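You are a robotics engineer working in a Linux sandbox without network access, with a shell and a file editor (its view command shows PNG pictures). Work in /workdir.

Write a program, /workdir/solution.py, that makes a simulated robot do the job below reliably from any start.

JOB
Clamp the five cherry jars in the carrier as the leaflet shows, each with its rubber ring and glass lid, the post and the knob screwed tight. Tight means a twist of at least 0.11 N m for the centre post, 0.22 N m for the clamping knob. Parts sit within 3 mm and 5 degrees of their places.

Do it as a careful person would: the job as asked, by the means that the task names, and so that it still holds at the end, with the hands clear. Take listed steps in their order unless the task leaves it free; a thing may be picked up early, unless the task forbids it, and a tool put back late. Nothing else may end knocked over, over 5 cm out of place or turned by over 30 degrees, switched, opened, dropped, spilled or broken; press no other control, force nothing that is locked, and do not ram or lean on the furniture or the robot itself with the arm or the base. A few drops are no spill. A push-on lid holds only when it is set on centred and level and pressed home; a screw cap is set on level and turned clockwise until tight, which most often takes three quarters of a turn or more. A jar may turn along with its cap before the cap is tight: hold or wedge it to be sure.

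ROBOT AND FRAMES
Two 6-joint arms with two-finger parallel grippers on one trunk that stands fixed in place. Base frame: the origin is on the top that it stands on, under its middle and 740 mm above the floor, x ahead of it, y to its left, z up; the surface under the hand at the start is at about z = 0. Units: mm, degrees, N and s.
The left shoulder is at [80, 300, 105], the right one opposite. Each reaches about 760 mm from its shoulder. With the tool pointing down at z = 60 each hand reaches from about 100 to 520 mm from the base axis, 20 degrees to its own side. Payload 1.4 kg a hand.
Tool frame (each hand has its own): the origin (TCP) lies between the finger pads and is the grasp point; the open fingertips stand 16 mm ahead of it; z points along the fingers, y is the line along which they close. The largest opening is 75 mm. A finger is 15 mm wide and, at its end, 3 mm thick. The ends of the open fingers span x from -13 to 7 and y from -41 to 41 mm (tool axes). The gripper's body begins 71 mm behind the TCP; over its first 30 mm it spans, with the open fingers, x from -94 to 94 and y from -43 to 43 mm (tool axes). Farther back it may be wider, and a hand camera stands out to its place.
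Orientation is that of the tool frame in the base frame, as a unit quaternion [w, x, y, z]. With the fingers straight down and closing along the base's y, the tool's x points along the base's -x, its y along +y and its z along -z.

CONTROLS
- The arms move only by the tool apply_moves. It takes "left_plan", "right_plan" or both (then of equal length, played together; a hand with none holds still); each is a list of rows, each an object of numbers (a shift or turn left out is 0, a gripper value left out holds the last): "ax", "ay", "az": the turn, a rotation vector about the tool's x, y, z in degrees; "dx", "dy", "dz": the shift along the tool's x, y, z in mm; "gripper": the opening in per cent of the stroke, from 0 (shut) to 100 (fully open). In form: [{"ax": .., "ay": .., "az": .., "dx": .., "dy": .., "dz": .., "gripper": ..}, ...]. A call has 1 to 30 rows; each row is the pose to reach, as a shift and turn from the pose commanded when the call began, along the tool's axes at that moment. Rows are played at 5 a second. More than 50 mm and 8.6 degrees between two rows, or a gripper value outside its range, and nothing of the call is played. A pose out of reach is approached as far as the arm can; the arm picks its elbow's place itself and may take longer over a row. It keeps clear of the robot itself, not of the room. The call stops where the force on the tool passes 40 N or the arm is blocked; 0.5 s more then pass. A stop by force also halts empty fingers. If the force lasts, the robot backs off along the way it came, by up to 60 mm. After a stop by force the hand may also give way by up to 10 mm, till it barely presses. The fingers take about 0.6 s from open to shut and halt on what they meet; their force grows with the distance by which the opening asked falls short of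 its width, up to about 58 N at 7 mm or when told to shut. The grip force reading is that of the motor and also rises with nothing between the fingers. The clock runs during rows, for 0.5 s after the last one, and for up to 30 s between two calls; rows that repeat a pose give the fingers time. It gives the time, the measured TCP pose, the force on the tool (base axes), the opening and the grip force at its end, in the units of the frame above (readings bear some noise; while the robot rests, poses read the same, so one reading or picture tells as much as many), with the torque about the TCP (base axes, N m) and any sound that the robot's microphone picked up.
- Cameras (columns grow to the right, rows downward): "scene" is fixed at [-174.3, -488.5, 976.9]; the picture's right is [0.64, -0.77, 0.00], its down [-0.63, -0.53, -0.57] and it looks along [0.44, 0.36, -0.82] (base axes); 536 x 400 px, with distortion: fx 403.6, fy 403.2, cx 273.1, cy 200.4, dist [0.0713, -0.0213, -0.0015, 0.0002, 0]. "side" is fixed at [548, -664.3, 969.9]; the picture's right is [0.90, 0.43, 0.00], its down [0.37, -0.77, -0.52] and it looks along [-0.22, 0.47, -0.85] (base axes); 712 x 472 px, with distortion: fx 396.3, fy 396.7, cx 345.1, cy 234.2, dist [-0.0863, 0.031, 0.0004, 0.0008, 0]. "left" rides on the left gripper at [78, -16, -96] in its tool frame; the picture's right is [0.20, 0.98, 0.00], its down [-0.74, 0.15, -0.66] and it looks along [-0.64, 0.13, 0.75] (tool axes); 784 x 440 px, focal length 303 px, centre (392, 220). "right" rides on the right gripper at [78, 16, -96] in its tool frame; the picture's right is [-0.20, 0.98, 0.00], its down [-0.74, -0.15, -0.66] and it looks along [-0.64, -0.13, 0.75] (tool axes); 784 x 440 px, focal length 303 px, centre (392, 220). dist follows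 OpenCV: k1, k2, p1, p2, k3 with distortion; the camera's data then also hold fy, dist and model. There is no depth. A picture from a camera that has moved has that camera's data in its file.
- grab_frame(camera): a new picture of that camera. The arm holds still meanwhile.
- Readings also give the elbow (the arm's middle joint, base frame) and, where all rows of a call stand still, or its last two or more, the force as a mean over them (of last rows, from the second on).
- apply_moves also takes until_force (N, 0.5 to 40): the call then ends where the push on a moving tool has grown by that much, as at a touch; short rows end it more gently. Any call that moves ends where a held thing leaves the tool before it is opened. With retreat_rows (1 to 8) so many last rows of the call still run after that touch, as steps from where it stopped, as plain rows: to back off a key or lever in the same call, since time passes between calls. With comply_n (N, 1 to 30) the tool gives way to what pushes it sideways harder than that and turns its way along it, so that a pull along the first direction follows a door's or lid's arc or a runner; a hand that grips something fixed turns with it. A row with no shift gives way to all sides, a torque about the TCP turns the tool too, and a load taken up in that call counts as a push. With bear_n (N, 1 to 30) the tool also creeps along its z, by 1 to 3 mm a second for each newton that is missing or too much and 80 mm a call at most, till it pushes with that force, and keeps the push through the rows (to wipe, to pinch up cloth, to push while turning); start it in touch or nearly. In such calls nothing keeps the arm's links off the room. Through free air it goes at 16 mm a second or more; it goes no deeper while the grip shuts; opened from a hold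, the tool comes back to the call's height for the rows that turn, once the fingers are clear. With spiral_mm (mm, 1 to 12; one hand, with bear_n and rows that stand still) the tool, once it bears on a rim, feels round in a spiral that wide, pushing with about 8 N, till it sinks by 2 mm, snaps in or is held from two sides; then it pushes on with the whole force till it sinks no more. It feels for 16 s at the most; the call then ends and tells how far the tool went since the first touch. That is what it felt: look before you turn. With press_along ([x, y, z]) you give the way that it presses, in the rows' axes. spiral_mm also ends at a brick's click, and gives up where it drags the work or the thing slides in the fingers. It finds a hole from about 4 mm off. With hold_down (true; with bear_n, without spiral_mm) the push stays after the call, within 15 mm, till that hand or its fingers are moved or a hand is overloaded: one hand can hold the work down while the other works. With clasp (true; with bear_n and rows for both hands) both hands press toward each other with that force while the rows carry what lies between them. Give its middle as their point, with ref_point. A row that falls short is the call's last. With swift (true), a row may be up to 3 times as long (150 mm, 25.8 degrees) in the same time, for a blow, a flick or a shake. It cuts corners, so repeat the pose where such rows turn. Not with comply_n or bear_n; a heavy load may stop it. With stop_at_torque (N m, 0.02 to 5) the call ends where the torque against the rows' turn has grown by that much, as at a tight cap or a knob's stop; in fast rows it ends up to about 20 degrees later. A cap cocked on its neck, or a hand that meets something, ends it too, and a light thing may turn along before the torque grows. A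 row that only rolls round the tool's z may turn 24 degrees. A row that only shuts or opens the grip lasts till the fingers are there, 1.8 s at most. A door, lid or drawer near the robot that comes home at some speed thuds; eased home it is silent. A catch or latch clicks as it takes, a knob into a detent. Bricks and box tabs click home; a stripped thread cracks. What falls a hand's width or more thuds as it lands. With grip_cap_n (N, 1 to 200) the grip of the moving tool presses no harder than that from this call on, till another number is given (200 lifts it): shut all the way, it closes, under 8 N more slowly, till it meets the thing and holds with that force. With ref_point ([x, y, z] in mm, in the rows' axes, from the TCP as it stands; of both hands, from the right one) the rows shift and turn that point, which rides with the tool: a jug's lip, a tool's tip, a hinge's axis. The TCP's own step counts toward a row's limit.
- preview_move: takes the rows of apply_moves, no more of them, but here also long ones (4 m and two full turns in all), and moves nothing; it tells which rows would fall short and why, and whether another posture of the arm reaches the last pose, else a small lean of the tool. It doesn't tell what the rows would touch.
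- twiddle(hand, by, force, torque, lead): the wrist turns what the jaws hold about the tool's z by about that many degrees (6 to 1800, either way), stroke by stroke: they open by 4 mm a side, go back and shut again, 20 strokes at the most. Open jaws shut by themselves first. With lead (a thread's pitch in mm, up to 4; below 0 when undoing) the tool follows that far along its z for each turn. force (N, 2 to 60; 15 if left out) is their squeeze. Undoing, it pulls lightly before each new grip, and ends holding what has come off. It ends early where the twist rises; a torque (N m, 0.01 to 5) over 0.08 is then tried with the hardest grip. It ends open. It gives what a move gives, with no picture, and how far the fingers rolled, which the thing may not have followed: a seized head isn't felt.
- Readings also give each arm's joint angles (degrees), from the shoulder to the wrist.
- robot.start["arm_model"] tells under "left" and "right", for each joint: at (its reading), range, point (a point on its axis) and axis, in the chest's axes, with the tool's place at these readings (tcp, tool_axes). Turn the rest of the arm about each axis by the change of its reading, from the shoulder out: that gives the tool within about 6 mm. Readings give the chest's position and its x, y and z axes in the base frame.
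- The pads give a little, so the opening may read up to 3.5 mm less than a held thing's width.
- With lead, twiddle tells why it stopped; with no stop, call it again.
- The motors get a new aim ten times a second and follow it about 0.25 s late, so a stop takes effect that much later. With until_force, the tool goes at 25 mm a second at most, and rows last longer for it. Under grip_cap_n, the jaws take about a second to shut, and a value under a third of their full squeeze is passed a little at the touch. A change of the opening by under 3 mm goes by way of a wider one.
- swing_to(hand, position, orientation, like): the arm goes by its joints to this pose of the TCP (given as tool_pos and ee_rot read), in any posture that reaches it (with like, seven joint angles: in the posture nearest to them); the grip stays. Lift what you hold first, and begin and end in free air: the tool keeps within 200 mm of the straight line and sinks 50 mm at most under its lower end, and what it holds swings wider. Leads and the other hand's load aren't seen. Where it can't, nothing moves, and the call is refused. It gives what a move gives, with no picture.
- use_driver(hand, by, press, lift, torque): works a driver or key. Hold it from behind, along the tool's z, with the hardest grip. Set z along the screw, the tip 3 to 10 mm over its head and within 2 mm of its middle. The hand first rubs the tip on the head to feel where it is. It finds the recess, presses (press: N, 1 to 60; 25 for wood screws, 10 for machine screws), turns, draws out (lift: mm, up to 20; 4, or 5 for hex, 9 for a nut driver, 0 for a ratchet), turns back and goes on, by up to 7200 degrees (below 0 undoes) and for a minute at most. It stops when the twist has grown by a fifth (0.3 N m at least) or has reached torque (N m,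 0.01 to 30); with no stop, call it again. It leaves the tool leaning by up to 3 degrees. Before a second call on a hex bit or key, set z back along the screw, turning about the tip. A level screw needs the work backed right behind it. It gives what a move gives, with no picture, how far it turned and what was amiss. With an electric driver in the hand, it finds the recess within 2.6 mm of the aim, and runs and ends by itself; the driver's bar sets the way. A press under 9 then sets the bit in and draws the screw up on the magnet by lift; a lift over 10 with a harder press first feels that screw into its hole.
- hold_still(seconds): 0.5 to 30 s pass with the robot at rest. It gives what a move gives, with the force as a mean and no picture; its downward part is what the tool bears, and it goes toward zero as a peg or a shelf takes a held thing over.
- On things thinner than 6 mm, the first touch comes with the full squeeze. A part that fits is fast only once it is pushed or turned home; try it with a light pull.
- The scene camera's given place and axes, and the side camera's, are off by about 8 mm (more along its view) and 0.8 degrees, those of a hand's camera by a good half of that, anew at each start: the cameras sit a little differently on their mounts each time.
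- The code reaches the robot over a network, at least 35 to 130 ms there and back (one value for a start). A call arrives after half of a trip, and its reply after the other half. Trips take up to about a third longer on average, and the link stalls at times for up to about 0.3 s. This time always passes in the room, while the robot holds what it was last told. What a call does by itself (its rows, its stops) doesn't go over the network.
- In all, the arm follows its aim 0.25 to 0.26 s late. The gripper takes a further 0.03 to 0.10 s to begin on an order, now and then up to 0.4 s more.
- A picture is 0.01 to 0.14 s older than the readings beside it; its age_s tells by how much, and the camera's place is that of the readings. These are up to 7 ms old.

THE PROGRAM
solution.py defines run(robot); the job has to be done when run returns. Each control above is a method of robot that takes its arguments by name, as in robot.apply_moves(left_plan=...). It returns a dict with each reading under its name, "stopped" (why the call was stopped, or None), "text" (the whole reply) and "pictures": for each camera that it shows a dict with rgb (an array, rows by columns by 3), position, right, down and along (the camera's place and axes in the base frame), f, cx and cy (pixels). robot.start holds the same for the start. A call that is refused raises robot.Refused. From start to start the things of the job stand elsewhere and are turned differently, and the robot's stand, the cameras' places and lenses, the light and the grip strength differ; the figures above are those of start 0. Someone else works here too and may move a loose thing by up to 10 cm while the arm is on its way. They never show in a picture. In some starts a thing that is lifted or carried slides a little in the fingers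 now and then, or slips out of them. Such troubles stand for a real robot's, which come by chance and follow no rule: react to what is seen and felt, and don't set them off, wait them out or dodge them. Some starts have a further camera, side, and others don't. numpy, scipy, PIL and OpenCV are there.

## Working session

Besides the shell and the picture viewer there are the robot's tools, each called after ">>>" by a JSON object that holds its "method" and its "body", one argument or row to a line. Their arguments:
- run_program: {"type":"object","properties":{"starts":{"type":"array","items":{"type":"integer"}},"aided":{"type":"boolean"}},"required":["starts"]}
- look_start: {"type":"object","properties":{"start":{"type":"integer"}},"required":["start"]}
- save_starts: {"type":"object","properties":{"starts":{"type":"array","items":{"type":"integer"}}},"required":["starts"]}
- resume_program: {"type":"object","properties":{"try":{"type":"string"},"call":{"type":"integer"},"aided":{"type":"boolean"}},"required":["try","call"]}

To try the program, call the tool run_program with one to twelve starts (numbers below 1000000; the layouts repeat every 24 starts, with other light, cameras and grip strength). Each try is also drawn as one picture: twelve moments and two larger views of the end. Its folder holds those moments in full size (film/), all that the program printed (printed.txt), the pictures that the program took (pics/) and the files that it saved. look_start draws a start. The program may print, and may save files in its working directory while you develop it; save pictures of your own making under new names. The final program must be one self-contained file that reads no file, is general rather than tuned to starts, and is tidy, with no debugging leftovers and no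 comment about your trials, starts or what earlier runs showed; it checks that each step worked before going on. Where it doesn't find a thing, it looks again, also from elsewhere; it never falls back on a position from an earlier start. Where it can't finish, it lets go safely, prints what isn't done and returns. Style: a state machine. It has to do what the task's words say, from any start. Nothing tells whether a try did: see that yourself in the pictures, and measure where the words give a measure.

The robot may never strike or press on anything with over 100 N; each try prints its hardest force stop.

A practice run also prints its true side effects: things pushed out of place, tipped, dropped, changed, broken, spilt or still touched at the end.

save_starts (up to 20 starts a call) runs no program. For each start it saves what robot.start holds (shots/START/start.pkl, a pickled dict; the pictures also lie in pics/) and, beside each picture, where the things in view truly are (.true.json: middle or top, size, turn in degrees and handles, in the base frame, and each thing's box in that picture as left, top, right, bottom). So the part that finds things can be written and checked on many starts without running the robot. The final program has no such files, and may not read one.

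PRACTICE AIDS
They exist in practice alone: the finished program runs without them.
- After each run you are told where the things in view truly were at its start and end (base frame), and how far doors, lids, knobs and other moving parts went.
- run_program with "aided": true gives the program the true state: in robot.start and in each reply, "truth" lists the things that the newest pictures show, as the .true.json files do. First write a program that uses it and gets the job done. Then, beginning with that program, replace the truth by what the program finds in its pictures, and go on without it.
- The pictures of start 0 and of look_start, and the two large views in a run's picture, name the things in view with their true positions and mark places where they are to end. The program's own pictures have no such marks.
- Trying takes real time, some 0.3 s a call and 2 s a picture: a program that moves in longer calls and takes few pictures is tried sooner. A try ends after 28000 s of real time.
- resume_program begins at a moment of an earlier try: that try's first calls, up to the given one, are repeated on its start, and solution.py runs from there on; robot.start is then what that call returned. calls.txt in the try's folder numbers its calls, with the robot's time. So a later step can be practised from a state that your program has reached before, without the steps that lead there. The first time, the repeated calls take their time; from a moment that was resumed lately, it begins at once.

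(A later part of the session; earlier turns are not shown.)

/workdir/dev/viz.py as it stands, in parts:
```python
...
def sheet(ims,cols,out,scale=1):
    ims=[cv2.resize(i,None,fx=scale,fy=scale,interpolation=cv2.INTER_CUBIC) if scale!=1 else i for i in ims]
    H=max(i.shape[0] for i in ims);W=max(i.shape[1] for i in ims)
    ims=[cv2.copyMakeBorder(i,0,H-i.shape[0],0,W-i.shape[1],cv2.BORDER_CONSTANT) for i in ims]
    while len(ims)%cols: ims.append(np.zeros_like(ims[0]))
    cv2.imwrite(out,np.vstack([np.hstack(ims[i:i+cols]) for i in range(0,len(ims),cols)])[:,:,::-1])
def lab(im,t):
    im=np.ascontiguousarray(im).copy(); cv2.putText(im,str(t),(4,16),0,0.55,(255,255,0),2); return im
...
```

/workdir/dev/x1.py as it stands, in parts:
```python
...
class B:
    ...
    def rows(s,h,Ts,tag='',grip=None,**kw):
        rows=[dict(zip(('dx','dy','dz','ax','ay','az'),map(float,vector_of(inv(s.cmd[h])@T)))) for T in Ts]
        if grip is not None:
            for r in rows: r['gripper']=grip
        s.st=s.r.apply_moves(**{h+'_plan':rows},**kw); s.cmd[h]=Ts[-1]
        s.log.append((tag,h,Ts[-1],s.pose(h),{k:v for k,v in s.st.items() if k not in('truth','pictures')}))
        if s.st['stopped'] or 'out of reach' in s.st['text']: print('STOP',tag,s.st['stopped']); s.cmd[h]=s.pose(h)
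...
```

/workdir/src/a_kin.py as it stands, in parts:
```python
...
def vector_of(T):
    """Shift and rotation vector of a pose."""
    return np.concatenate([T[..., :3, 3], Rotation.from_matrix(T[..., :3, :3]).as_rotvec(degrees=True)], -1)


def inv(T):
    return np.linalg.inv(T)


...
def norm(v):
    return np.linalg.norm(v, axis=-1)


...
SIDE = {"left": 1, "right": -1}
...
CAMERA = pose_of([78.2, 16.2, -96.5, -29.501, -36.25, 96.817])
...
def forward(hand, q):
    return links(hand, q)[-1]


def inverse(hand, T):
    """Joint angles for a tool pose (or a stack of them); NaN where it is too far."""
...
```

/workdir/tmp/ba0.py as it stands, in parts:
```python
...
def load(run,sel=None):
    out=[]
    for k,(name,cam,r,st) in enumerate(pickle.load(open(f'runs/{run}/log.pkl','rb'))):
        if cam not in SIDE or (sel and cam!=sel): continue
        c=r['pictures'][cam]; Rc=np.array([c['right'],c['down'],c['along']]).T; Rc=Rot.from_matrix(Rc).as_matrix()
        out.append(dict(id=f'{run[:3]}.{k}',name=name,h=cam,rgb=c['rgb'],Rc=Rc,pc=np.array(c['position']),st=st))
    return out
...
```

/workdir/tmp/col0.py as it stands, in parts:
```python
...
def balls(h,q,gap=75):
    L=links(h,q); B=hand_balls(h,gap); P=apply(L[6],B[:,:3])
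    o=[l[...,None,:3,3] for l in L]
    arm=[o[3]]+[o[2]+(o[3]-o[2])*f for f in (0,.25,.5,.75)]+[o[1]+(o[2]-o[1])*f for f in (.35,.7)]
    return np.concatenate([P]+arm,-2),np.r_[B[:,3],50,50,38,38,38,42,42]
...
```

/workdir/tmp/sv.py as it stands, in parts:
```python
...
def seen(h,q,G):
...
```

View /workdir/tmp/a.png

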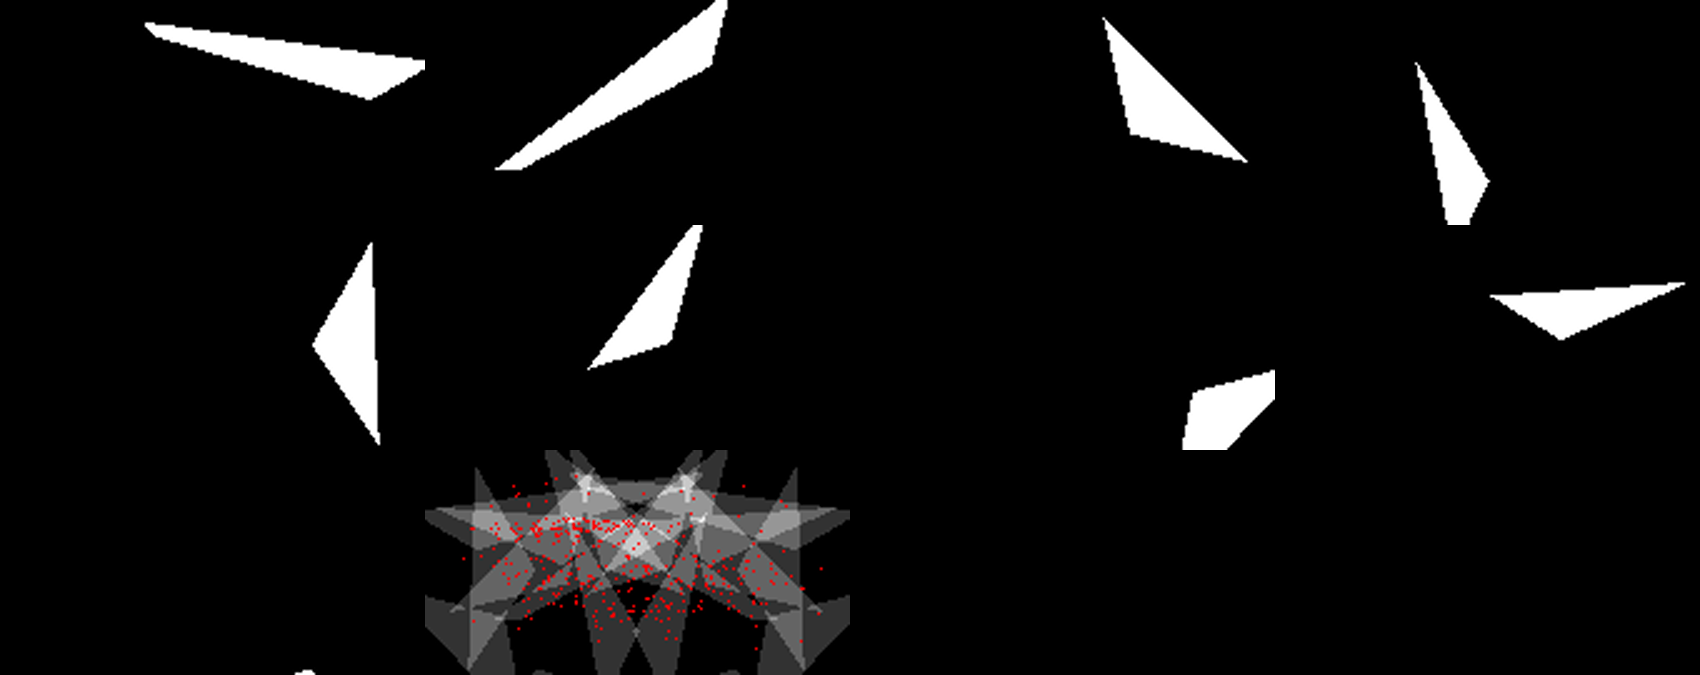

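```bash
cd /workdir; cat > tmp/sv2.py <<'E'
__name__='x'; exec(open('tmp/sv.py').read())
rng=np.random.default_rng(0)
gx,gy=np.meshgrid(np.arange(-40,760,20.),np.arange(-800,801,20.),indexing='ij'); G=np.c_[gx.ravel(),gy.ravel(),0*gx.ravel()+10]
d=np.minimum(norm(G[:,:2]-[60,300]),norm(G[:,:2]-[60,-300])); W=((d>135)&(d<680)&(norm(G[:,:2])>100))*1.
C=[]
while len(C)<3000:
    q=np.round(rng.uniform([-100,-30,36,40,-70,-112],[55,35,110,84,70,112]))
    B,r=balls('right',q)
    if (B[:,2]-r).min()<165 or (B[:,0]+r-.41*B[:,2]).max()>440 or (norm(B[:,:2]-[-40,0])-r).min()<100 or (B[:,1]+r).max()>60: continue
    s=seen('right',q,G).reshape(gx.shape)*1.; Cm=forward('right',q)@CAMERA; s*=np.clip(1.9-norm(G-Cm[:3,3])/480,0,1).reshape(gx.shape); C.append((q,(s+s[:,::-1]).ravel()))
A=np.array([c[1] for c in C]); sel=[]
f=lambda cov:(W*(1-np.exp(-1.2*cov))).sum(-1)
for k in range(7): sel.append(f(A[sel].sum(0)+A).argmax())
for it in range(3):
    for k in range(7): sel[k]=f(A[sel[:k]+sel[k+1:]].sum(0)+A).argmax()
SV=sorted([C[i][0].astype(int).tolist() for i in sel],reverse=True); print(SV)
for q in SV: Cm=forward('right',q)@CAMERA; print(Cm[:3,3],Cm[:3,2])
cov=A[sel].sum(0); im=np.dstack([np.clip(cov.reshape(gx.shape)*60,0,255)]*3).astype(np.uint8); im=cv2.resize(im,None,fx=10,fy=10,interpolation=0)
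for p in P: cv2.circle(im,(int((p[1]+810)/2),int((p[0]+50)/2)),2,(255,0,0),-1)
sheet([im[::-1,::-1]],1,'tmp/a.png')
E
python tmp/sv2.py
```

```text
Still running in the background as job /tmp/bash_jobs.1000/b3ca356d2135 (pid 2222).
```

View /workdir/tmp/a.png

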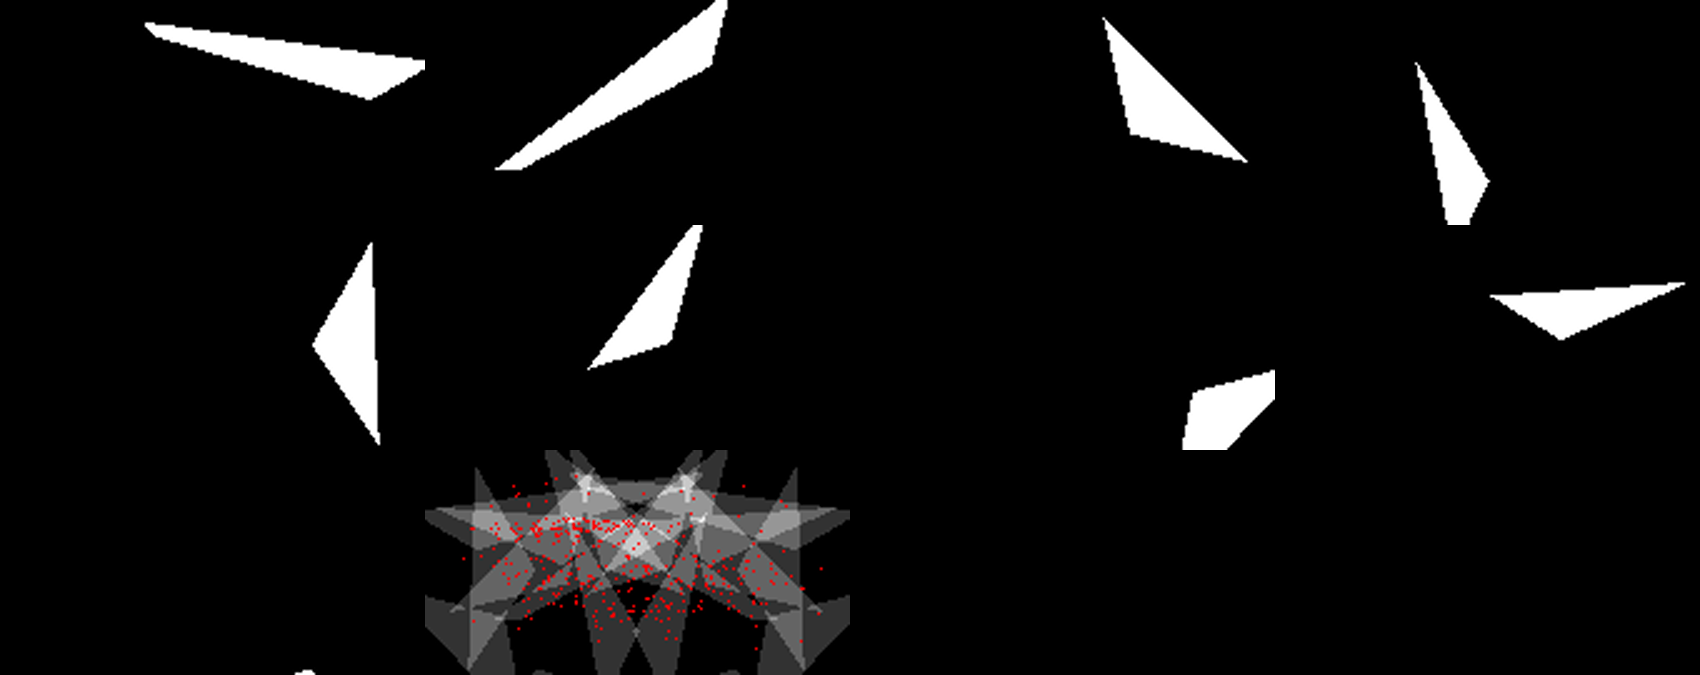

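```bash
cd /workdir; kill -- -$(cat /tmp/bash_jobs.1000/b3ca356d2135/pid); sed -i 's/    B,r=balls(.right.,q)$/    B,r=balls("right",q); B,r=B[:-2],r[:-2]/; s/while len(C)<3000:/for _ in range(6000):/' tmp/sv2.py; export OMP_NUM_THREADS=1; timeout 200 python tmp/sv2.py
```

```text
[[5, 5, 106, 73, -67, 79], [-6, 17, 76, 81, 44, -111], [-6, -16, 102, 81, 15, 76], [-34, 3, 99, 60, -55, 100], [-55, -7, 98, 83, -43, 88], [-82, 5, 82, 81, -47, 108], [-89, 24, 48, 83, -26, 112]]
[ 335.8 -163.1  348.7] [-0.1  0.4 -0.9]
[ 421.6 -473.5  366.9] [-0.  -0.1 -1. ]
[ 282.2 -222.6  263.9] [ 0.1 -0.8 -0.5]
[ 400.6 -379.4  371. ] [ 0.2  0.2 -1. ]
[ 315.9 -426.   382.8] [ 0.  0. -1.]
[ 233.7 -623.9  412.4] [ 0.1  0.1 -1. ]
[ 194.5 -732.6  423.3] [-0.2 -0.1 -1. ]
```

View /workdir/tmp/a.png

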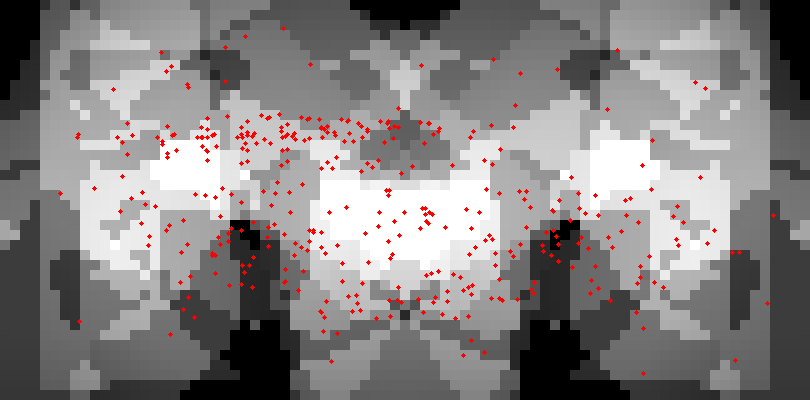

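```bash
cd /workdir; df -h . | tail -1; ls runs/005_start0/pics | head -4; cat > tmp/sv3.py <<'E'
__name__='x'; exec(open('tmp/sv.py').read())
SV=[(25,-12,78,70,0,0),(22,0,95,80,-45,90),(0,15,75,82,-45,90),(-6,-16,104,83,10,85),(-30,8,85,82,-45,90),(-58,-3,95,83,-42,90),(-88,12,72,82,-40,105),(-45,-18,104,83,-10,-85),(-6,15,78,81,44,-105)]
gx,gy=np.meshgrid(np.arange(-40,760,20.),np.arange(-800,801,20.),indexing='ij'); G=np.c_[gx.ravel(),gy.ravel(),0*gx.ravel()+10]; cov=0; prev=np.array([0,24.7,75,80,0,0])
for q in SV+[(-45,-15,80,70,0,0)]:
    q=np.array(q,float); s=seen('right',q,G).reshape(gx.shape)*1.; cov=cov+s+s[:,::-1]; B,r=balls('right',np.linspace(prev,q,20)); B,r=B[:,:-2],r[:-2]; prev=q
    print(q,(B[-1,:,2]-r).min().round(),(B[...,2]-r).min().round(),(B[...,0]+r-.41*B[...,2]).max().round(),(norm(B[...,:2]-[-40,0])-r).min().round(),(B[...,1]+r).max().round())
im=np.dstack([np.clip(cov*60,0,255)]*3).astype(np.uint8); im=cv2.resize(im,None,fx=10,fy=10,interpolation=0)
for p in P: cv2.circle(im,(int((p[1]+810)/2),int((p[0]+50)/2)),2,(255,0,0),-1)
sheet([im[::-1,::-1]],1,'tmp/a.png')
E
python tmp/sv3.py
```

```text
/dev/vda        252G  1.8G   80G   3% /
000_left.json
000_left.png
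000_right.json
000_right.png
[ 25. -12.  78.  70.   0.   0.] 298.0 106.0 418.0 266.0 -106.0
[ 22.   0.  95.  80. -45.  90.] 218.0 217.0 273.0 237.0 -26.0
[  0.  15.  75.  82. -45.  90.] 229.0 218.0 379.0 266.0 -26.0
[ -6. -16. 104.  83.  10.  85.] 162.0 162.0 379.0 248.0 -135.0
[-30.   8.  85.  82. -45.  90.] 224.0 162.0 351.0 248.0 -190.0
[-58.  -3.  95.  83. -42.  90.] 229.0 224.0 351.0 272.0 -255.0
[-88.  12.  72.  82. -40. 105.] 260.0 229.0 257.0 272.0 -255.0
[-45. -18. 104.  83. -10. -85.] 168.0 168.0 185.0 213.0 -206.0
[  -6.   15.   78.   81.   44. -105.] 218.0 168.0 369.0 213.0 -206.0
[-45. -15.  80.  70.   0.   0.] 301.0 218.0 369.0 224.0 -216.0
```

View /workdir/tmp/a.png

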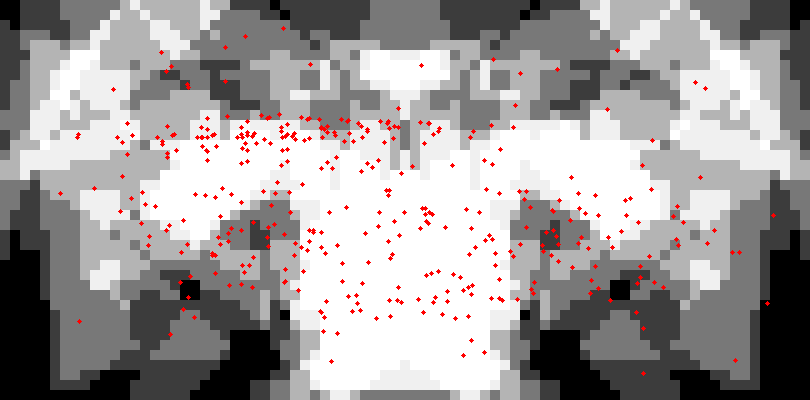

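```bash
cd /workdir; python - <<'E'
s=open('dev/x1.py').read().split('def run')[0]
s+='''
SV=[(25,-12,78,70,0,0),(22,0,95,80,-45,90),(0,15,75,82,-45,90),(-6,-16,104,83,10,85),(-30,8,85,82,-45,90),(-58,-3,95,83,-42,90),(-88,12,72,82,-40,105),(-45,-18,104,83,-10,-85),(-6,15,78,81,44,-105)]
def go(b,h,q):
    q0=inverse(h,b.cmd[h])
    for n in range(2,200):
        Ts=forward(h,np.linspace(q0,q,n)); v=vector_of(inv(Ts[:-1])@Ts[1:])
        if norm(v[:,:3]).max()<45 and norm(v[:,3:]).max()<8: break
    Ts=list(Ts[1:])+[Ts[-1]]*2
    for i in range(0,len(Ts),30): b.rows(h,Ts[i:i+30])
def run(robot):
    b=B(robot); out=[]
    M={'right':np.ones(6),'left':np.array([-1,1,1,1,-1,-1])}
    for h in SIDE:
        go(b,h,np.array([inverse(h,b.cmd[h])[0],-5,72,70,0,0])); go(b,h,M[h]*[-45,-15,80,70,0,0])
    for h in SIDE:
        for q in SV:
            go(b,h,M[h]*q); r=robot.grab_frame(camera=h)
            out.append(dict(hand=h,pic=r['pictures'][h],st={k:v for k,v in b.st.items() if k not in('truth','pictures')}))
        go(b,h,M[h]*[-45,-15,80,70,0,0])
    pickle.dump((out,robot.start['truth']),open('survey.pkl','wb'))
'''
open('dev/x2.py','w').write(s)
E
cat src/a_kin.py dev/x2.py > solution.py
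```

```text
(no output)
```

>>> {"method": "run_program", "body": {
  "starts": [24,27,28,29,30,33,37,38,40,42,44,46],
  "aided": true
}}

```text
start 24: the program ran to its end; ended at 79 s after 44 calls; force stops 0; side effects: none; picture: runs/009_start24/film.png
truly, at the start (base frame, mm): jar carrier middle [302.0, -48.0, 11.0], turned -80.0 degrees; cherry jar middle [366.0, 282.0, 38.0], turned 0.0 degrees; rubber ring middle [513.0, 394.0, 18.0], turned 176.0 degrees; glass lid middle [184.0, -499.0, 7.0], turned 73.0 degrees; cherry jar middle [248.0, 194.0, 38.0], turned 130.0 degrees; rubber ring middle [507.0, 314.0, 18.0], turned 176.0 degrees; glass lid middle [162.0, -372.0, 7.0], turned -24.0 degrees; cherry jar middle [692.0, 243.0, 38.0], turned -174.0 degrees; rubber ring middle [501.0, 234.0, 18.0], turned 176.0 degrees; glass lid middle [648.0, -426.0, 7.0], turned 36.0 degrees; cherry jar middle [180.0, 327.0, 38.0], turned -131.0 degrees; rubber ring middle [496.0, 154.0, 18.0], turned 176.0 degrees; glass lid middle [150.0, -226.0, 7.0], turned 71.0 degrees; cherry jar middle [196.0, 428.0, 38.0], turned 43.0 degrees; rubber ring middle [490.0, 75.0, 18.0], turned 176.0 degrees; glass lid middle [275.0, -353.0, 7.0], turned -73.0 degrees
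truly, at the end (base frame, mm): jar carrier middle [302.0, -48.0, 11.0], turned -80.0 degrees; cherry jar middle [366.0, 282.0, 38.0], turned 0.0 degrees; rubber ring middle [513.0, 394.0, 18.0], turned 176.0 degrees; glass lid middle [184.0, -499.0, 7.0], turned 73.0 degrees; cherry jar middle [248.0, 194.0, 38.0], turned 130.0 degrees; rubber ring middle [507.0, 314.0, 18.0], turned 176.0 degrees; glass lid middle [162.0, -372.0, 7.0], turned -24.0 degrees; cherry jar middle [692.0, 243.0, 38.0], turned -174.0 degrees; rubber ring middle [501.0, 234.0, 18.0], turned 176.0 degrees; glass lid middle [648.0, -426.0, 7.0], turned 36.0 degrees; cherry jar middle [180.0, 327.0, 38.0], turned -131.0 degrees; rubber ring middle [496.0, 154.0, 18.0], turned 176.0 degrees; glass lid middle [150.0, -226.0, 7.0], turned 71.0 degrees; cherry jar middle [196.0, 428.0, 38.0], turned 43.0 degrees; rubber ring middle [490.0, 75.0, 18.0], turned 176.0 degrees; glass lid middle [275.0, -353.0, 7.0], turned -73.0 degrees

start 27: the program ran to its end; ended at 82 s after 44 calls; force stops 0; side effects: none; picture: runs/009_start27/film.png
truly, at the start (base frame, mm): jar carrier middle [200.0, -98.0, 11.0], turned 96.0 degrees; cherry jar middle [182.0, 85.0, 38.0], turned 93.0 degrees; rubber ring middle [423.0, 326.0, 18.0], turned 176.0 degrees; glass lid middle [317.0, -538.0, 7.0], turned -46.0 degrees; cherry jar middle [284.0, 166.0, 38.0], turned 177.0 degrees; rubber ring middle [418.0, 246.0, 18.0], turned 176.0 degrees; glass lid middle [572.0, -601.0, 7.0], turned -96.0 degrees; cherry jar middle [283.0, 79.0, 38.0], turned -80.0 degrees; rubber ring middle [413.0, 166.0, 18.0], turned 176.0 degrees; glass lid middle [286.0, -433.0, 7.0], turned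 -105.0 degrees; cherry jar middle [83.0, 135.0, 38.0], turned 37.0 degrees; rubber ring middle [407.0, 86.0, 18.0], turned 176.0 degrees; glass lid middle [329.0, -295.0, 7.0], turned -54.0 degrees; cherry jar middle [282.0, 353.0, 38.0], turned -113.0 degrees; rubber ring middle [402.0, 6.0, 18.0], turned 176.0 degrees; glass lid middle [371.0, -163.0, 7.0], turned -109.0 degrees
truly, at the end (base frame, mm): jar carrier middle [200.0, -98.0, 11.0], turned 96.0 degrees; cherry jar middle [182.0, 85.0, 38.0], turned 93.0 degrees; rubber ring middle [423.0, 326.0, 18.0], turned 176.0 degrees; glass lid middle [317.0, -538.0, 7.0], turned -46.0 degrees; cherry jar middle [284.0, 166.0, 38.0], turned 177.0 degrees; rubber ring middle [418.0, 246.0, 18.0], turned 176.0 degrees; glass lid middle [572.0, -601.0, 7.0], turned -96.0 degrees; cherry jar middle [283.0, 79.0, 38.0], turned -80.0 degrees; rubber ring middle [413.0, 166.0, 18.0], turned 176.0 degrees; glass lid middle [286.0, -433.0, 7.0], turned -105.0 degrees; cherry jar middle [83.0, 135.0, 38.0], turned 37.0 degrees; rubber ring middle [407.0, 86.0, 18.0], turned 176.0 degrees; glass lid middle [329.0, -295.0, 7.0], turned -54.0 degrees; cherry jar middle [282.0, 353.0, 38.0], turned -113.0 degrees; rubber ring middle [402.0, 6.0, 18.0], turned 176.0 degrees; glass lid middle [371.0, -163.0, 7.0], turned -109.0 degrees

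start 28: the program ran to its end; ended at 78 s after 44 calls; force stops 0; side effects: none; picture: runs/009_start28/film.png
truly, at the start (base frame, mm): jar carrier middle [325.0, 0.0, 11.0], turned -90.0 degrees; cherry jar middle [263.0, 218.0, 38.0], turned -119.0 degrees; rubber ring middle [475.0, 405.0, 18.0], turned -180.0 degrees; glass lid middle [117.0, 29.0, 7.0], turned 58.0 degrees; cherry jar middle [185.0, 449.0, 38.0], turned -11.0 degrees; rubber ring middle [475.0, 325.0, 18.0], turned -180.0 degrees; glass lid middle [219.0, -182.0, 7.0], turned -136.0 degrees; cherry jar middle [302.0, 527.0, 38.0], turned -165.0 degrees; rubber ring middle [475.0, 245.0, 18.0], turned -180.0 degrees; glass lid middle [323.0, -362.0, 7.0], turned 61.0 degrees; cherry jar middle [154.0, -62.0, 38.0], turned 79.0 degrees; rubber ring middle [475.0, 165.0, 18.0], turned -180.0 degrees; glass lid middle [216.0, -471.0, 7.0], turned 70.0 degrees; cherry jar middle [365.0, 231.0, 38.0], turned 7.0 degrees; rubber ring middle [475.0, 85.0, 18.0], turned -180.0 degrees; glass lid middle [367.0, -243.0, 7.0], turned -35.0 degrees
truly, at the end (base frame, mm): jar carrier middle [325.0, 0.0, 11.0], turned -90.0 degrees; cherry jar middle [263.0, 218.0, 38.0], turned -119.0 degrees; rubber ring middle [475.0, 405.0, 18.0], turned -180.0 degrees; glass lid middle [117.0, 29.0, 7.0], turned 58.0 degrees; cherry jar middle [185.0, 449.0, 38.0], turned -11.0 degrees; rubber ring middle [475.0, 325.0, 18.0], turned -180.0 degrees; glass lid middle [219.0, -182.0, 7.0], turned -136.0 degrees; cherry jar middle [302.0, 527.0, 38.0], turned -165.0 degrees; rubber ring middle [475.0, 245.0, 18.0], turned -180.0 degrees; glass lid middle [323.0, -362.0, 7.0],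 turned 61.0 degrees; cherry jar middle [154.0, -62.0, 38.0], turned 79.0 degrees; rubber ring middle [475.0, 165.0, 18.0], turned -180.0 degrees; glass lid middle [216.0, -471.0, 7.0], turned 70.0 degrees; cherry jar middle [365.0, 231.0, 38.0], turned 7.0 degrees; rubber ring middle [475.0, 85.0, 18.0], turned -180.0 degrees; glass lid middle [367.0, -243.0, 7.0], turned -35.0 degrees

start 29: the program ran to its end; ended at 77 s after 44 calls; force stops 0; side effects: none; picture: runs/009_start29/film.png
truly, at the start (base frame, mm): jar carrier middle [321.0, -56.0, 11.0], turned -90.0 degrees; cherry jar middle [27.0, 147.0, 38.0], turned -101.0 degrees; rubber ring middle [463.0, 269.0, 18.0], turned -173.0 degrees; glass lid middle [259.0, -547.0, 7.0], turned 46.0 degrees; cherry jar middle [300.0, 261.0, 38.0], turned -177.0 degrees; rubber ring middle [473.0, 190.0, 18.0], turned -173.0 degrees; glass lid middle [239.0, -294.0, 7.0], turned 79.0 degrees; cherry jar middle [205.0, 320.0, 38.0], turned 179.0 degrees; rubber ring middle [483.0, 110.0, 18.0], turned -173.0 degrees; glass lid middle [247.0, -211.0, 7.0], turned 176.0 degrees; cherry jar middle [334.0, 116.0, 38.0], turned -145.0 degrees; rubber ring middle [492.0, 31.0, 18.0], turned -173.0 degrees; glass lid middle [217.0, -382.0, 7.0], turned 124.0 degrees; cherry jar middle [112.0, 57.0, 38.0], turned -63.0 degrees; rubber ring middle [502.0, -49.0, 18.0], turned -173.0 degrees; glass lid middle [332.0, -350.0, 7.0], turned -51.0 degrees
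truly, at the end (base frame, mm): jar carrier middle [321.0, -56.0, 11.0], turned -90.0 degrees; cherry jar middle [27.0, 147.0, 38.0], turned -101.0 degrees; rubber ring middle [463.0, 269.0, 18.0], turned -173.0 degrees; glass lid middle [259.0, -547.0, 7.0], turned 46.0 degrees; cherry jar middle [300.0, 261.0, 38.0], turned -177.0 degrees; rubber ring middle [473.0, 190.0, 18.0], turned -173.0 degrees; glass lid middle [239.0, -294.0, 7.0], turned 79.0 degrees; cherry jar middle [205.0, 320.0, 38.0], turned 179.0 degrees; rubber ring middle [483.0, 110.0, 18.0], turned -173.0 degrees; glass lid middle [247.0, -211.0, 7.0], turned 176.0 degrees; cherry jar middle [334.0, 116.0, 38.0], turned -145.0 degrees; rubber ring middle [492.0, 31.0, 18.0], turned -173.0 degrees; glass lid middle [217.0, -382.0, 7.0], turned 124.0 degrees; cherry jar middle [112.0, 57.0, 38.0], turned -63.0 degrees; rubber ring middle [502.0, -49.0, 18.0], turned -173.0 degrees; glass lid middle [332.0, -350.0, 7.0], turned -51.0 degrees

start 30: the program ran to its end; ended at 78 s after 44 calls; force stops 0; side effects: none; picture: runs/009_start30/film.png
truly, at the start (base frame, mm): jar carrier middle [256.0, 272.0, 11.0], turned 2.0 degrees; cherry jar middle [107.0, 650.0, 38.0], turned -138.0 degrees; rubber ring middle [475.0, 655.0, 18.0], turned -180.0 degrees; glass lid middle [120.0, -76.0, 7.0], turned -31.0 degrees; cherry jar middle [154.0, 433.0, 38.0], turned -113.0 degrees; rubber ring middle [475.0, 575.0, 18.0], turned -180.0 degrees; glass lid middle [330.0, -124.0, 7.0], turned -175.0 degrees; cherry jar middle [308.0, 442.0, 38.0], turned -53.0 degrees; rubber ring middle [475.0, 495.0, 18.0], turned -180.0 degrees; glass lid middle [191.0, -189.0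, 7.0], turned 44.0 degrees; cherry jar middle [570.0, 583.0, 38.0], turned -117.0 degrees; rubber ring middle [475.0, 415.0, 18.0], turned -180.0 degrees; glass lid middle [158.0, 96.0, 7.0], turned 134.0 degrees; cherry jar middle [397.0, 565.0, 38.0], turned 85.0 degrees; rubber ring middle [475.0, 335.0, 18.0], turned -180.0 degrees; glass lid middle [332.0, -35.0, 7.0], turned -74.0 degrees
truly, at the end (base frame, mm): jar carrier middle [256.0, 272.0, 11.0], turned 2.0 degrees; cherry jar middle [107.0, 650.0, 38.0], turned -138.0 degrees; rubber ring middle [475.0, 655.0, 18.0], turned -180.0 degrees; glass lid middle [120.0, -76.0, 7.0], turned -31.0 degrees; cherry jar middle [154.0, 433.0, 38.0], turned -113.0 degrees; rubber ring middle [475.0, 575.0, 18.0], turned -180.0 degrees; glass lid middle [330.0, -124.0, 7.0], turned -175.0 degrees; cherry jar middle [308.0, 442.0, 38.0], turned -53.0 degrees; rubber ring middle [475.0, 495.0, 18.0], turned -180.0 degrees; glass lid middle [191.0, -189.0, 7.0], turned 44.0 degrees; cherry jar middle [570.0, 583.0, 38.0], turned -117.0 degrees; rubber ring middle [475.0, 415.0, 18.0], turned -180.0 degrees; glass lid middle [158.0, 96.0, 7.0], turned 134.0 degrees; cherry jar middle [397.0, 565.0, 38.0], turned 85.0 degrees; rubber ring middle [475.0, 335.0, 18.0], turned -180.0 degrees; glass lid middle [332.0, -35.0, 7.0], turned -74.0 degrees

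start 33: the program ran to its end; ended at 81 s after 44 calls; force stops 0; side effects: none; picture: runs/009_start33/film.png
truly, at the start (base frame, mm): jar carrier middle [325.0, 50.0, 11.0], turned -90.0 degrees; cherry jar middle [126.0, 168.0, 38.0], turned -33.0 degrees; rubber ring middle [467.0, 485.0, 18.0], turned -175.0 degrees; glass lid middle [288.0, -297.0, 7.0], turned 110.0 degrees; cherry jar middle [145.0, 6.0, 38.0], turned -73.0 degrees; rubber ring middle [474.0, 406.0, 18.0], turned -175.0 degrees; glass lid middle [240.0, -129.0, 7.0], turned -31.0 degrees; cherry jar middle [299.0, 470.0, 38.0], turned 126.0 degrees; rubber ring middle [480.0, 326.0, 18.0], turned -175.0 degrees; glass lid middle [255.0, -416.0, 7.0], turned -123.0 degrees; cherry jar middle [239.0, 221.0, 38.0], turned 130.0 degrees; rubber ring middle [487.0, 246.0, 18.0], turned -175.0 degrees; glass lid middle [363.0, -190.0, 7.0], turned -112.0 degrees; cherry jar middle [385.0, 255.0, 38.0], turned -19.0 degrees; rubber ring middle [493.0, 166.0, 18.0], turned -175.0 degrees; glass lid middle [530.0, -406.0, 7.0], turned 82.0 degrees
truly, at the end (base frame, mm): jar carrier middle [325.0, 50.0, 11.0], turned -90.0 degrees; cherry jar middle [126.0, 168.0, 38.0], turned -33.0 degrees; rubber ring middle [467.0, 485.0, 18.0], turned -175.0 degrees; glass lid middle [288.0, -297.0, 7.0], turned 110.0 degrees; cherry jar middle [145.0, 6.0, 38.0], turned -73.0 degrees; rubber ring middle [474.0, 406.0, 18.0], turned -175.0 degrees; glass lid middle [240.0, -129.0, 7.0], turned -31.0 degrees; cherry jar middle [299.0, 470.0, 38.0], turned 126.0 degrees; rubber ring middle [480.0, 326.0, 18.0], turned -175.0 degrees; glass lid middle [255.0, -416.0, 7.0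], turned -123.0 degrees; cherry jar middle [239.0, 221.0, 38.0], turned 130.0 degrees; rubber ring middle [487.0, 246.0, 18.0], turned -175.0 degrees; glass lid middle [363.0, -190.0, 7.0], turned -112.0 degrees; cherry jar middle [385.0, 255.0, 38.0], turned -19.0 degrees; rubber ring middle [493.0, 166.0, 18.0], turned -175.0 degrees; glass lid middle [530.0, -406.0, 7.0], turned 82.0 degrees

start 37: the program ran to its end; ended at 77 s after 44 calls; force stops 0; side effects: none; picture: runs/009_start37/film.png
truly, at the start (base frame, mm): jar carrier middle [258.0, -276.0, 11.0], turned -96.0 degrees; cherry jar middle [278.0, 11.0, 38.0], turned 148.0 degrees; rubber ring middle [413.0, 145.0, 18.0], turned -179.0 degrees; glass lid middle [194.0, -471.0, 7.0], turned -114.0 degrees; cherry jar middle [112.0, -102.0, 38.0], turned 98.0 degrees; rubber ring middle [415.0, 65.0, 18.0], turned -179.0 degrees; glass lid middle [304.0, -558.0, 7.0], turned -85.0 degrees; cherry jar middle [174.0, 12.0, 38.0], turned 105.0 degrees; rubber ring middle [417.0, -15.0, 18.0], turned -179.0 degrees; glass lid middle [142.0, -726.0, 7.0], turned 69.0 degrees; cherry jar middle [267.0, 191.0, 38.0], turned -89.0 degrees; rubber ring middle [419.0, -95.0, 18.0], turned -179.0 degrees; glass lid middle [2.0, -478.0, 7.0], turned 90.0 degrees; cherry jar middle [532.0, 13.0, 38.0], turned 141.0 degrees; rubber ring middle [421.0, -175.0, 18.0], turned -179.0 degrees; glass lid middle [244.0, -656.0, 7.0], turned 179.0 degrees
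truly, at the end (base frame, mm): jar carrier middle [258.0, -276.0, 11.0], turned -96.0 degrees; cherry jar middle [278.0, 11.0, 38.0], turned 148.0 degrees; rubber ring middle [413.0, 145.0, 18.0], turned -179.0 degrees; glass lid middle [194.0, -471.0, 7.0], turned -114.0 degrees; cherry jar middle [112.0, -102.0, 38.0], turned 98.0 degrees; rubber ring middle [415.0, 65.0, 18.0], turned -179.0 degrees; glass lid middle [304.0, -558.0, 7.0], turned -85.0 degrees; cherry jar middle [174.0, 12.0, 38.0], turned 105.0 degrees; rubber ring middle [417.0, -15.0, 18.0], turned -179.0 degrees; glass lid middle [142.0, -726.0, 7.0], turned 69.0 degrees; cherry jar middle [267.0, 191.0, 38.0], turned -89.0 degrees; rubber ring middle [419.0, -95.0, 18.0], turned -179.0 degrees; glass lid middle [2.0, -478.0, 7.0], turned 90.0 degrees; cherry jar middle [532.0, 13.0, 38.0], turned 141.0 degrees; rubber ring middle [421.0, -175.0, 18.0], turned -179.0 degrees; glass lid middle [244.0, -656.0, 7.0], turned 179.0 degrees

start 38: the program ran to its end; ended at 79 s after 44 calls; force stops 0; side effects: none; picture: runs/009_start38/film.png
truly, at the start (base frame, mm): jar carrier middle [277.0, -303.0, 11.0], turned 178.0 degrees; cherry jar middle [199.0, -44.0, 38.0], turned 74.0 degrees; rubber ring middle [466.0, 102.0, 18.0], turned -175.0 degrees; glass lid middle [29.0, -661.0, 7.0], turned 43.0 degrees; cherry jar middle [368.0, 36.0, 38.0], turned -130.0 degrees; rubber ring middle [473.0, 22.0, 18.0], turned -175.0 degrees; glass lid middle [318.0, -738.0, 7.0], turned -165.0 degrees; cherry jar middle [618.0, -33.0, 38.0], turned -90.0 degrees; rubber ring middle [480.0, -57.0, 18.0], turned -175.0 degrees; glass lid middle [288.0, -620.0, 7.0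], turned 88.0 degrees; cherry jar middle [294.0, -81.0, 38.0], turned -96.0 degrees; rubber ring middle [487.0, -137.0, 18.0], turned -175.0 degrees; glass lid middle [419.0, -475.0, 7.0], turned -156.0 degrees; cherry jar middle [225.0, 73.0, 38.0], turned -41.0 degrees; rubber ring middle [494.0, -217.0, 18.0], turned -175.0 degrees; glass lid middle [92.0, -478.0, 7.0], turned 109.0 degrees
truly, at the end (base frame, mm): jar carrier middle [277.0, -303.0, 11.0], turned 178.0 degrees; cherry jar middle [199.0, -44.0, 38.0], turned 74.0 degrees; rubber ring middle [466.0, 102.0, 18.0], turned -175.0 degrees; glass lid middle [29.0, -661.0, 7.0], turned 43.0 degrees; cherry jar middle [368.0, 36.0, 38.0], turned -130.0 degrees; rubber ring middle [473.0, 22.0, 18.0], turned -175.0 degrees; glass lid middle [318.0, -738.0, 7.0], turned -165.0 degrees; cherry jar middle [618.0, -33.0, 38.0], turned -90.0 degrees; rubber ring middle [480.0, -57.0, 18.0], turned -175.0 degrees; glass lid middle [288.0, -620.0, 7.0], turned 88.0 degrees; cherry jar middle [294.0, -81.0, 38.0], turned -96.0 degrees; rubber ring middle [487.0, -137.0, 18.0], turned -175.0 degrees; glass lid middle [419.0, -475.0, 7.0], turned -156.0 degrees; cherry jar middle [225.0, 73.0, 38.0], turned -41.0 degrees; rubber ring middle [494.0, -217.0, 18.0], turned -175.0 degrees; glass lid middle [92.0, -478.0, 7.0], turned 109.0 degrees

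start 40: the program ran to its end; ended at 80 s after 44 calls; force stops 0; side effects: none; picture: runs/009_start40/film.png
truly, at the start (base frame, mm): jar carrier middle [325.0, 50.0, 11.0], turned -90.0 degrees; cherry jar middle [295.0, 272.0, 38.0], turned 144.0 degrees; rubber ring middle [495.0, 407.0, 18.0], turned -180.0 degrees; glass lid middle [146.0, -86.0, 7.0], turned 108.0 degrees; cherry jar middle [364.0, 524.0, 38.0], turned -117.0 degrees; rubber ring middle [495.0, 327.0, 18.0], turned -180.0 degrees; glass lid middle [143.0, 94.0, 7.0], turned 68.0 degrees; cherry jar middle [354.0, 379.0, 38.0], turned -175.0 degrees; rubber ring middle [495.0, 247.0, 18.0], turned -180.0 degrees; glass lid middle [227.0, -307.0, 7.0], turned 16.0 degrees; cherry jar middle [261.0, 434.0, 38.0], turned -106.0 degrees; rubber ring middle [495.0, 167.0, 18.0], turned -180.0 degrees; glass lid middle [149.0, -195.0, 7.0], turned -26.0 degrees; cherry jar middle [178.0, 350.0, 38.0], turned 91.0 degrees; rubber ring middle [496.0, 87.0, 18.0], turned -180.0 degrees; glass lid middle [275.0, -408.0, 7.0], turned 5.0 degrees
truly, at the end (base frame, mm): jar carrier middle [325.0, 50.0, 11.0], turned -90.0 degrees; cherry jar middle [295.0, 272.0, 38.0], turned 144.0 degrees; rubber ring middle [495.0, 407.0, 18.0], turned -180.0 degrees; glass lid middle [146.0, -86.0, 7.0], turned 108.0 degrees; cherry jar middle [364.0, 524.0, 38.0], turned -117.0 degrees; rubber ring middle [495.0, 327.0, 18.0], turned -180.0 degrees; glass lid middle [143.0, 94.0, 7.0], turned 68.0 degrees; cherry jar middle [354.0, 379.0, 38.0], turned -175.0 degrees; rubber ring middle [495.0, 247.0, 18.0], turned -180.0 degrees; glass lid middle [227.0, -307.0, 7.0],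 turned 16.0 degrees; cherry jar middle [261.0, 434.0, 38.0], turned -106.0 degrees; rubber ring middle [495.0, 167.0, 18.0], turned -180.0 degrees; glass lid middle [149.0, -195.0, 7.0], turned -26.0 degrees; cherry jar middle [178.0, 350.0, 38.0], turned 91.0 degrees; rubber ring middle [496.0, 87.0, 18.0], turned -180.0 degrees; glass lid middle [275.0, -408.0, 7.0], turned 5.0 degrees

start 42: the program ran to its end; ended at 81 s after 44 calls; force stops 0; side effects: none; picture: runs/009_start42/film.png
truly, at the start (base frame, mm): jar carrier middle [174.0, -127.0, 11.0], turned -95.0 degrees; cherry jar middle [157.0, 113.0, 38.0], turned -136.0 degrees; rubber ring middle [470.0, 281.0, 18.0], turned 178.0 degrees; glass lid middle [450.0, -192.0, 7.0], turned 37.0 degrees; cherry jar middle [184.0, 240.0, 38.0], turned 122.0 degrees; rubber ring middle [468.0, 201.0, 18.0], turned 178.0 degrees; glass lid middle [215.0, -336.0, 7.0], turned -81.0 degrees; cherry jar middle [289.0, 191.0, 38.0], turned 64.0 degrees; rubber ring middle [466.0, 121.0, 18.0], turned 178.0 degrees; glass lid middle [244.0, -669.0, 7.0], turned 67.0 degrees; cherry jar middle [358.0, 32.0, 38.0], turned -161.0 degrees; rubber ring middle [464.0, 41.0, 18.0], turned 178.0 degrees; glass lid middle [305.0, -467.0, 7.0], turned 87.0 degrees; cherry jar middle [621.0, 189.0, 38.0], turned 123.0 degrees; rubber ring middle [462.0, -39.0, 18.0], turned 178.0 degrees; glass lid middle [326.0, -298.0, 7.0], turned -75.0 degrees
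truly, at the end (base frame, mm): jar carrier middle [174.0, -127.0, 11.0], turned -95.0 degrees; cherry jar middle [157.0, 113.0, 38.0], turned -136.0 degrees; rubber ring middle [470.0, 281.0, 18.0], turned 178.0 degrees; glass lid middle [450.0, -192.0, 7.0], turned 37.0 degrees; cherry jar middle [184.0, 240.0, 38.0], turned 122.0 degrees; rubber ring middle [468.0, 201.0, 18.0], turned 178.0 degrees; glass lid middle [215.0, -336.0, 7.0], turned -81.0 degrees; cherry jar middle [289.0, 191.0, 38.0], turned 64.0 degrees; rubber ring middle [466.0, 121.0, 18.0], turned 178.0 degrees; glass lid middle [244.0, -669.0, 7.0], turned 67.0 degrees; cherry jar middle [358.0, 32.0, 38.0], turned -161.0 degrees; rubber ring middle [464.0, 41.0, 18.0], turned 178.0 degrees; glass lid middle [305.0, -467.0, 7.0], turned 87.0 degrees; cherry jar middle [621.0, 189.0, 38.0], turned 123.0 degrees; rubber ring middle [462.0, -39.0, 18.0], turned 178.0 degrees; glass lid middle [326.0, -298.0, 7.0], turned -75.0 degrees

start 44: the program ran to its end; ended at 78 s after 44 calls; force stops 0; side effects: none; picture: runs/009_start44/film.png
truly, at the start (base frame, mm): jar carrier middle [258.0, 135.0, 11.0], turned -171.0 degrees; cherry jar middle [238.0, 379.0, 38.0], turned -82.0 degrees; rubber ring middle [464.0, 564.0, 18.0], turned 177.0 degrees; glass lid middle [203.0, -53.0, 7.0], turned -50.0 degrees; cherry jar middle [645.0, 486.0, 38.0], turned 88.0 degrees; rubber ring middle [460.0, 484.0, 18.0], turned 177.0 degrees; glass lid middle [631.0, -178.0, 7.0], turned -42.0 degrees; cherry jar middle [345.0, 326.0, 38.0], turned 31.0 degrees; rubber ring middle [456.0, 404.0, 18.0], turned 177.0 degrees; glass lid middle [278.0, -169.0, 7.0], turned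 -143.0 degrees; cherry jar middle [373.0, 620.0, 38.0], turned 77.0 degrees; rubber ring middle [453.0, 324.0, 18.0], turned 177.0 degrees; glass lid middle [285.0, -284.0, 7.0], turned 143.0 degrees; cherry jar middle [361.0, 419.0, 38.0], turned 82.0 degrees; rubber ring middle [449.0, 244.0, 18.0], turned 177.0 degrees; glass lid middle [38.0, -118.0, 7.0], turned -59.0 degrees
truly, at the end (base frame, mm): jar carrier middle [258.0, 135.0, 11.0], turned -171.0 degrees; cherry jar middle [238.0, 379.0, 38.0], turned -82.0 degrees; rubber ring middle [464.0, 564.0, 18.0], turned 177.0 degrees; glass lid middle [203.0, -53.0, 7.0], turned -50.0 degrees; cherry jar middle [645.0, 486.0, 38.0], turned 88.0 degrees; rubber ring middle [460.0, 484.0, 18.0], turned 177.0 degrees; glass lid middle [631.0, -178.0, 7.0], turned -42.0 degrees; cherry jar middle [345.0, 326.0, 38.0], turned 31.0 degrees; rubber ring middle [456.0, 404.0, 18.0], turned 177.0 degrees; glass lid middle [278.0, -169.0, 7.0], turned -143.0 degrees; cherry jar middle [373.0, 620.0, 38.0], turned 77.0 degrees; rubber ring middle [453.0, 324.0, 18.0], turned 177.0 degrees; glass lid middle [285.0, -284.0, 7.0], turned 143.0 degrees; cherry jar middle [361.0, 419.0, 38.0], turned 82.0 degrees; rubber ring middle [449.0, 244.0, 18.0], turned 177.0 degrees; glass lid middle [38.0, -118.0, 7.0], turned -59.0 degrees

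start 46: the program ran to its end; ended at 79 s after 44 calls; force stops 0; side effects: none; picture: runs/009_start46/film.png
truly, at the start (base frame, mm): jar carrier middle [233.0, 29.0, 11.0], turned 80.0 degrees; cherry jar middle [340.0, 519.0, 38.0], turned 74.0 degrees; rubber ring middle [434.0, 475.0, 18.0], turned -170.0 degrees; glass lid middle [308.0, -332.0, 7.0], turned 150.0 degrees; cherry jar middle [203.0, 378.0, 38.0], turned -47.0 degrees; rubber ring middle [448.0, 396.0, 18.0], turned -170.0 degrees; glass lid middle [428.0, 52.0, 7.0], turned 118.0 degrees; rubber ring middle [463.0, 318.0, 18.0], turned -170.0 degrees; glass lid middle [611.0, -306.0, 7.0], turned 1.0 degrees; cherry jar middle [324.0, 229.0, 38.0], turned -2.0 degrees; rubber ring middle [477.0, 239.0, 18.0], turned -170.0 degrees; glass lid middle [179.0, -136.0, 7.0], turned 178.0 degrees; cherry jar middle [207.0, 203.0, 38.0], turned -148.0 degrees; rubber ring middle [491.0, 160.0, 18.0], turned -170.0 degrees; glass lid middle [261.0, -232.0, 7.0], turned 28.0 degrees; clamping star middle [440.0, -232.0, 12.0], turned -87.0 degrees
truly, at the end (base frame, mm): jar carrier middle [233.0, 29.0, 11.0], turned 80.0 degrees; cherry jar middle [340.0, 519.0, 38.0], turned 74.0 degrees; rubber ring middle [434.0, 475.0, 18.0], turned -170.0 degrees; glass lid middle [308.0, -332.0, 7.0], turned 150.0 degrees; cherry jar middle [203.0, 378.0, 38.0], turned -47.0 degrees; rubber ring middle [448.0, 396.0, 18.0], turned -170.0 degrees; glass lid middle [428.0, 52.0, 7.0], turned 118.0 degrees; cherry jar middle [115.0, 420.0, 38.0], turned -17.0 degrees; rubber ring middle [463.0, 318.0, 18.0], turned -170.0 degrees; glass lid middle [611.0, -306.0, 7.0],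 turned 1.0 degrees; cherry jar middle [324.0, 229.0, 38.0], turned -2.0 degrees; rubber ring middle [477.0, 239.0, 18.0], turned -170.0 degrees; glass lid middle [179.0, -136.0, 7.0], turned 178.0 degrees; cherry jar middle [207.0, 203.0, 38.0], turned -148.0 degrees; rubber ring middle [491.0, 160.0, 18.0], turned -170.0 degrees; glass lid middle [261.0, -232.0, 7.0], turned 28.0 degrees
```

```bash
cd /workdir; python - <<'E'
exec(open('dev/viz.py').read())
V,t=pickle.load(open('runs/009_start30/survey.pkl','rb'))
print({k:v for k,v in V[0]['pic'].items() if k!='rgb'})
sheet([lab(v['pic']['rgb'],i) for i,v in enumerate(V)][6:],3,'tmp/a.png',0.8)
E
```

```text
{'position': array([212.3, 210.4, 329. ]), 'right': array([ 0.2893,  0.9471, -0.1385]), 'down': array([0.1348, 0.1029, 0.9856]), 'along': array([ 0.9477, -0.3037, -0.0979]), 'f': 303.2, 'cx': 392.0, 'cy': 220.0, 'age_s': 0.039}
```

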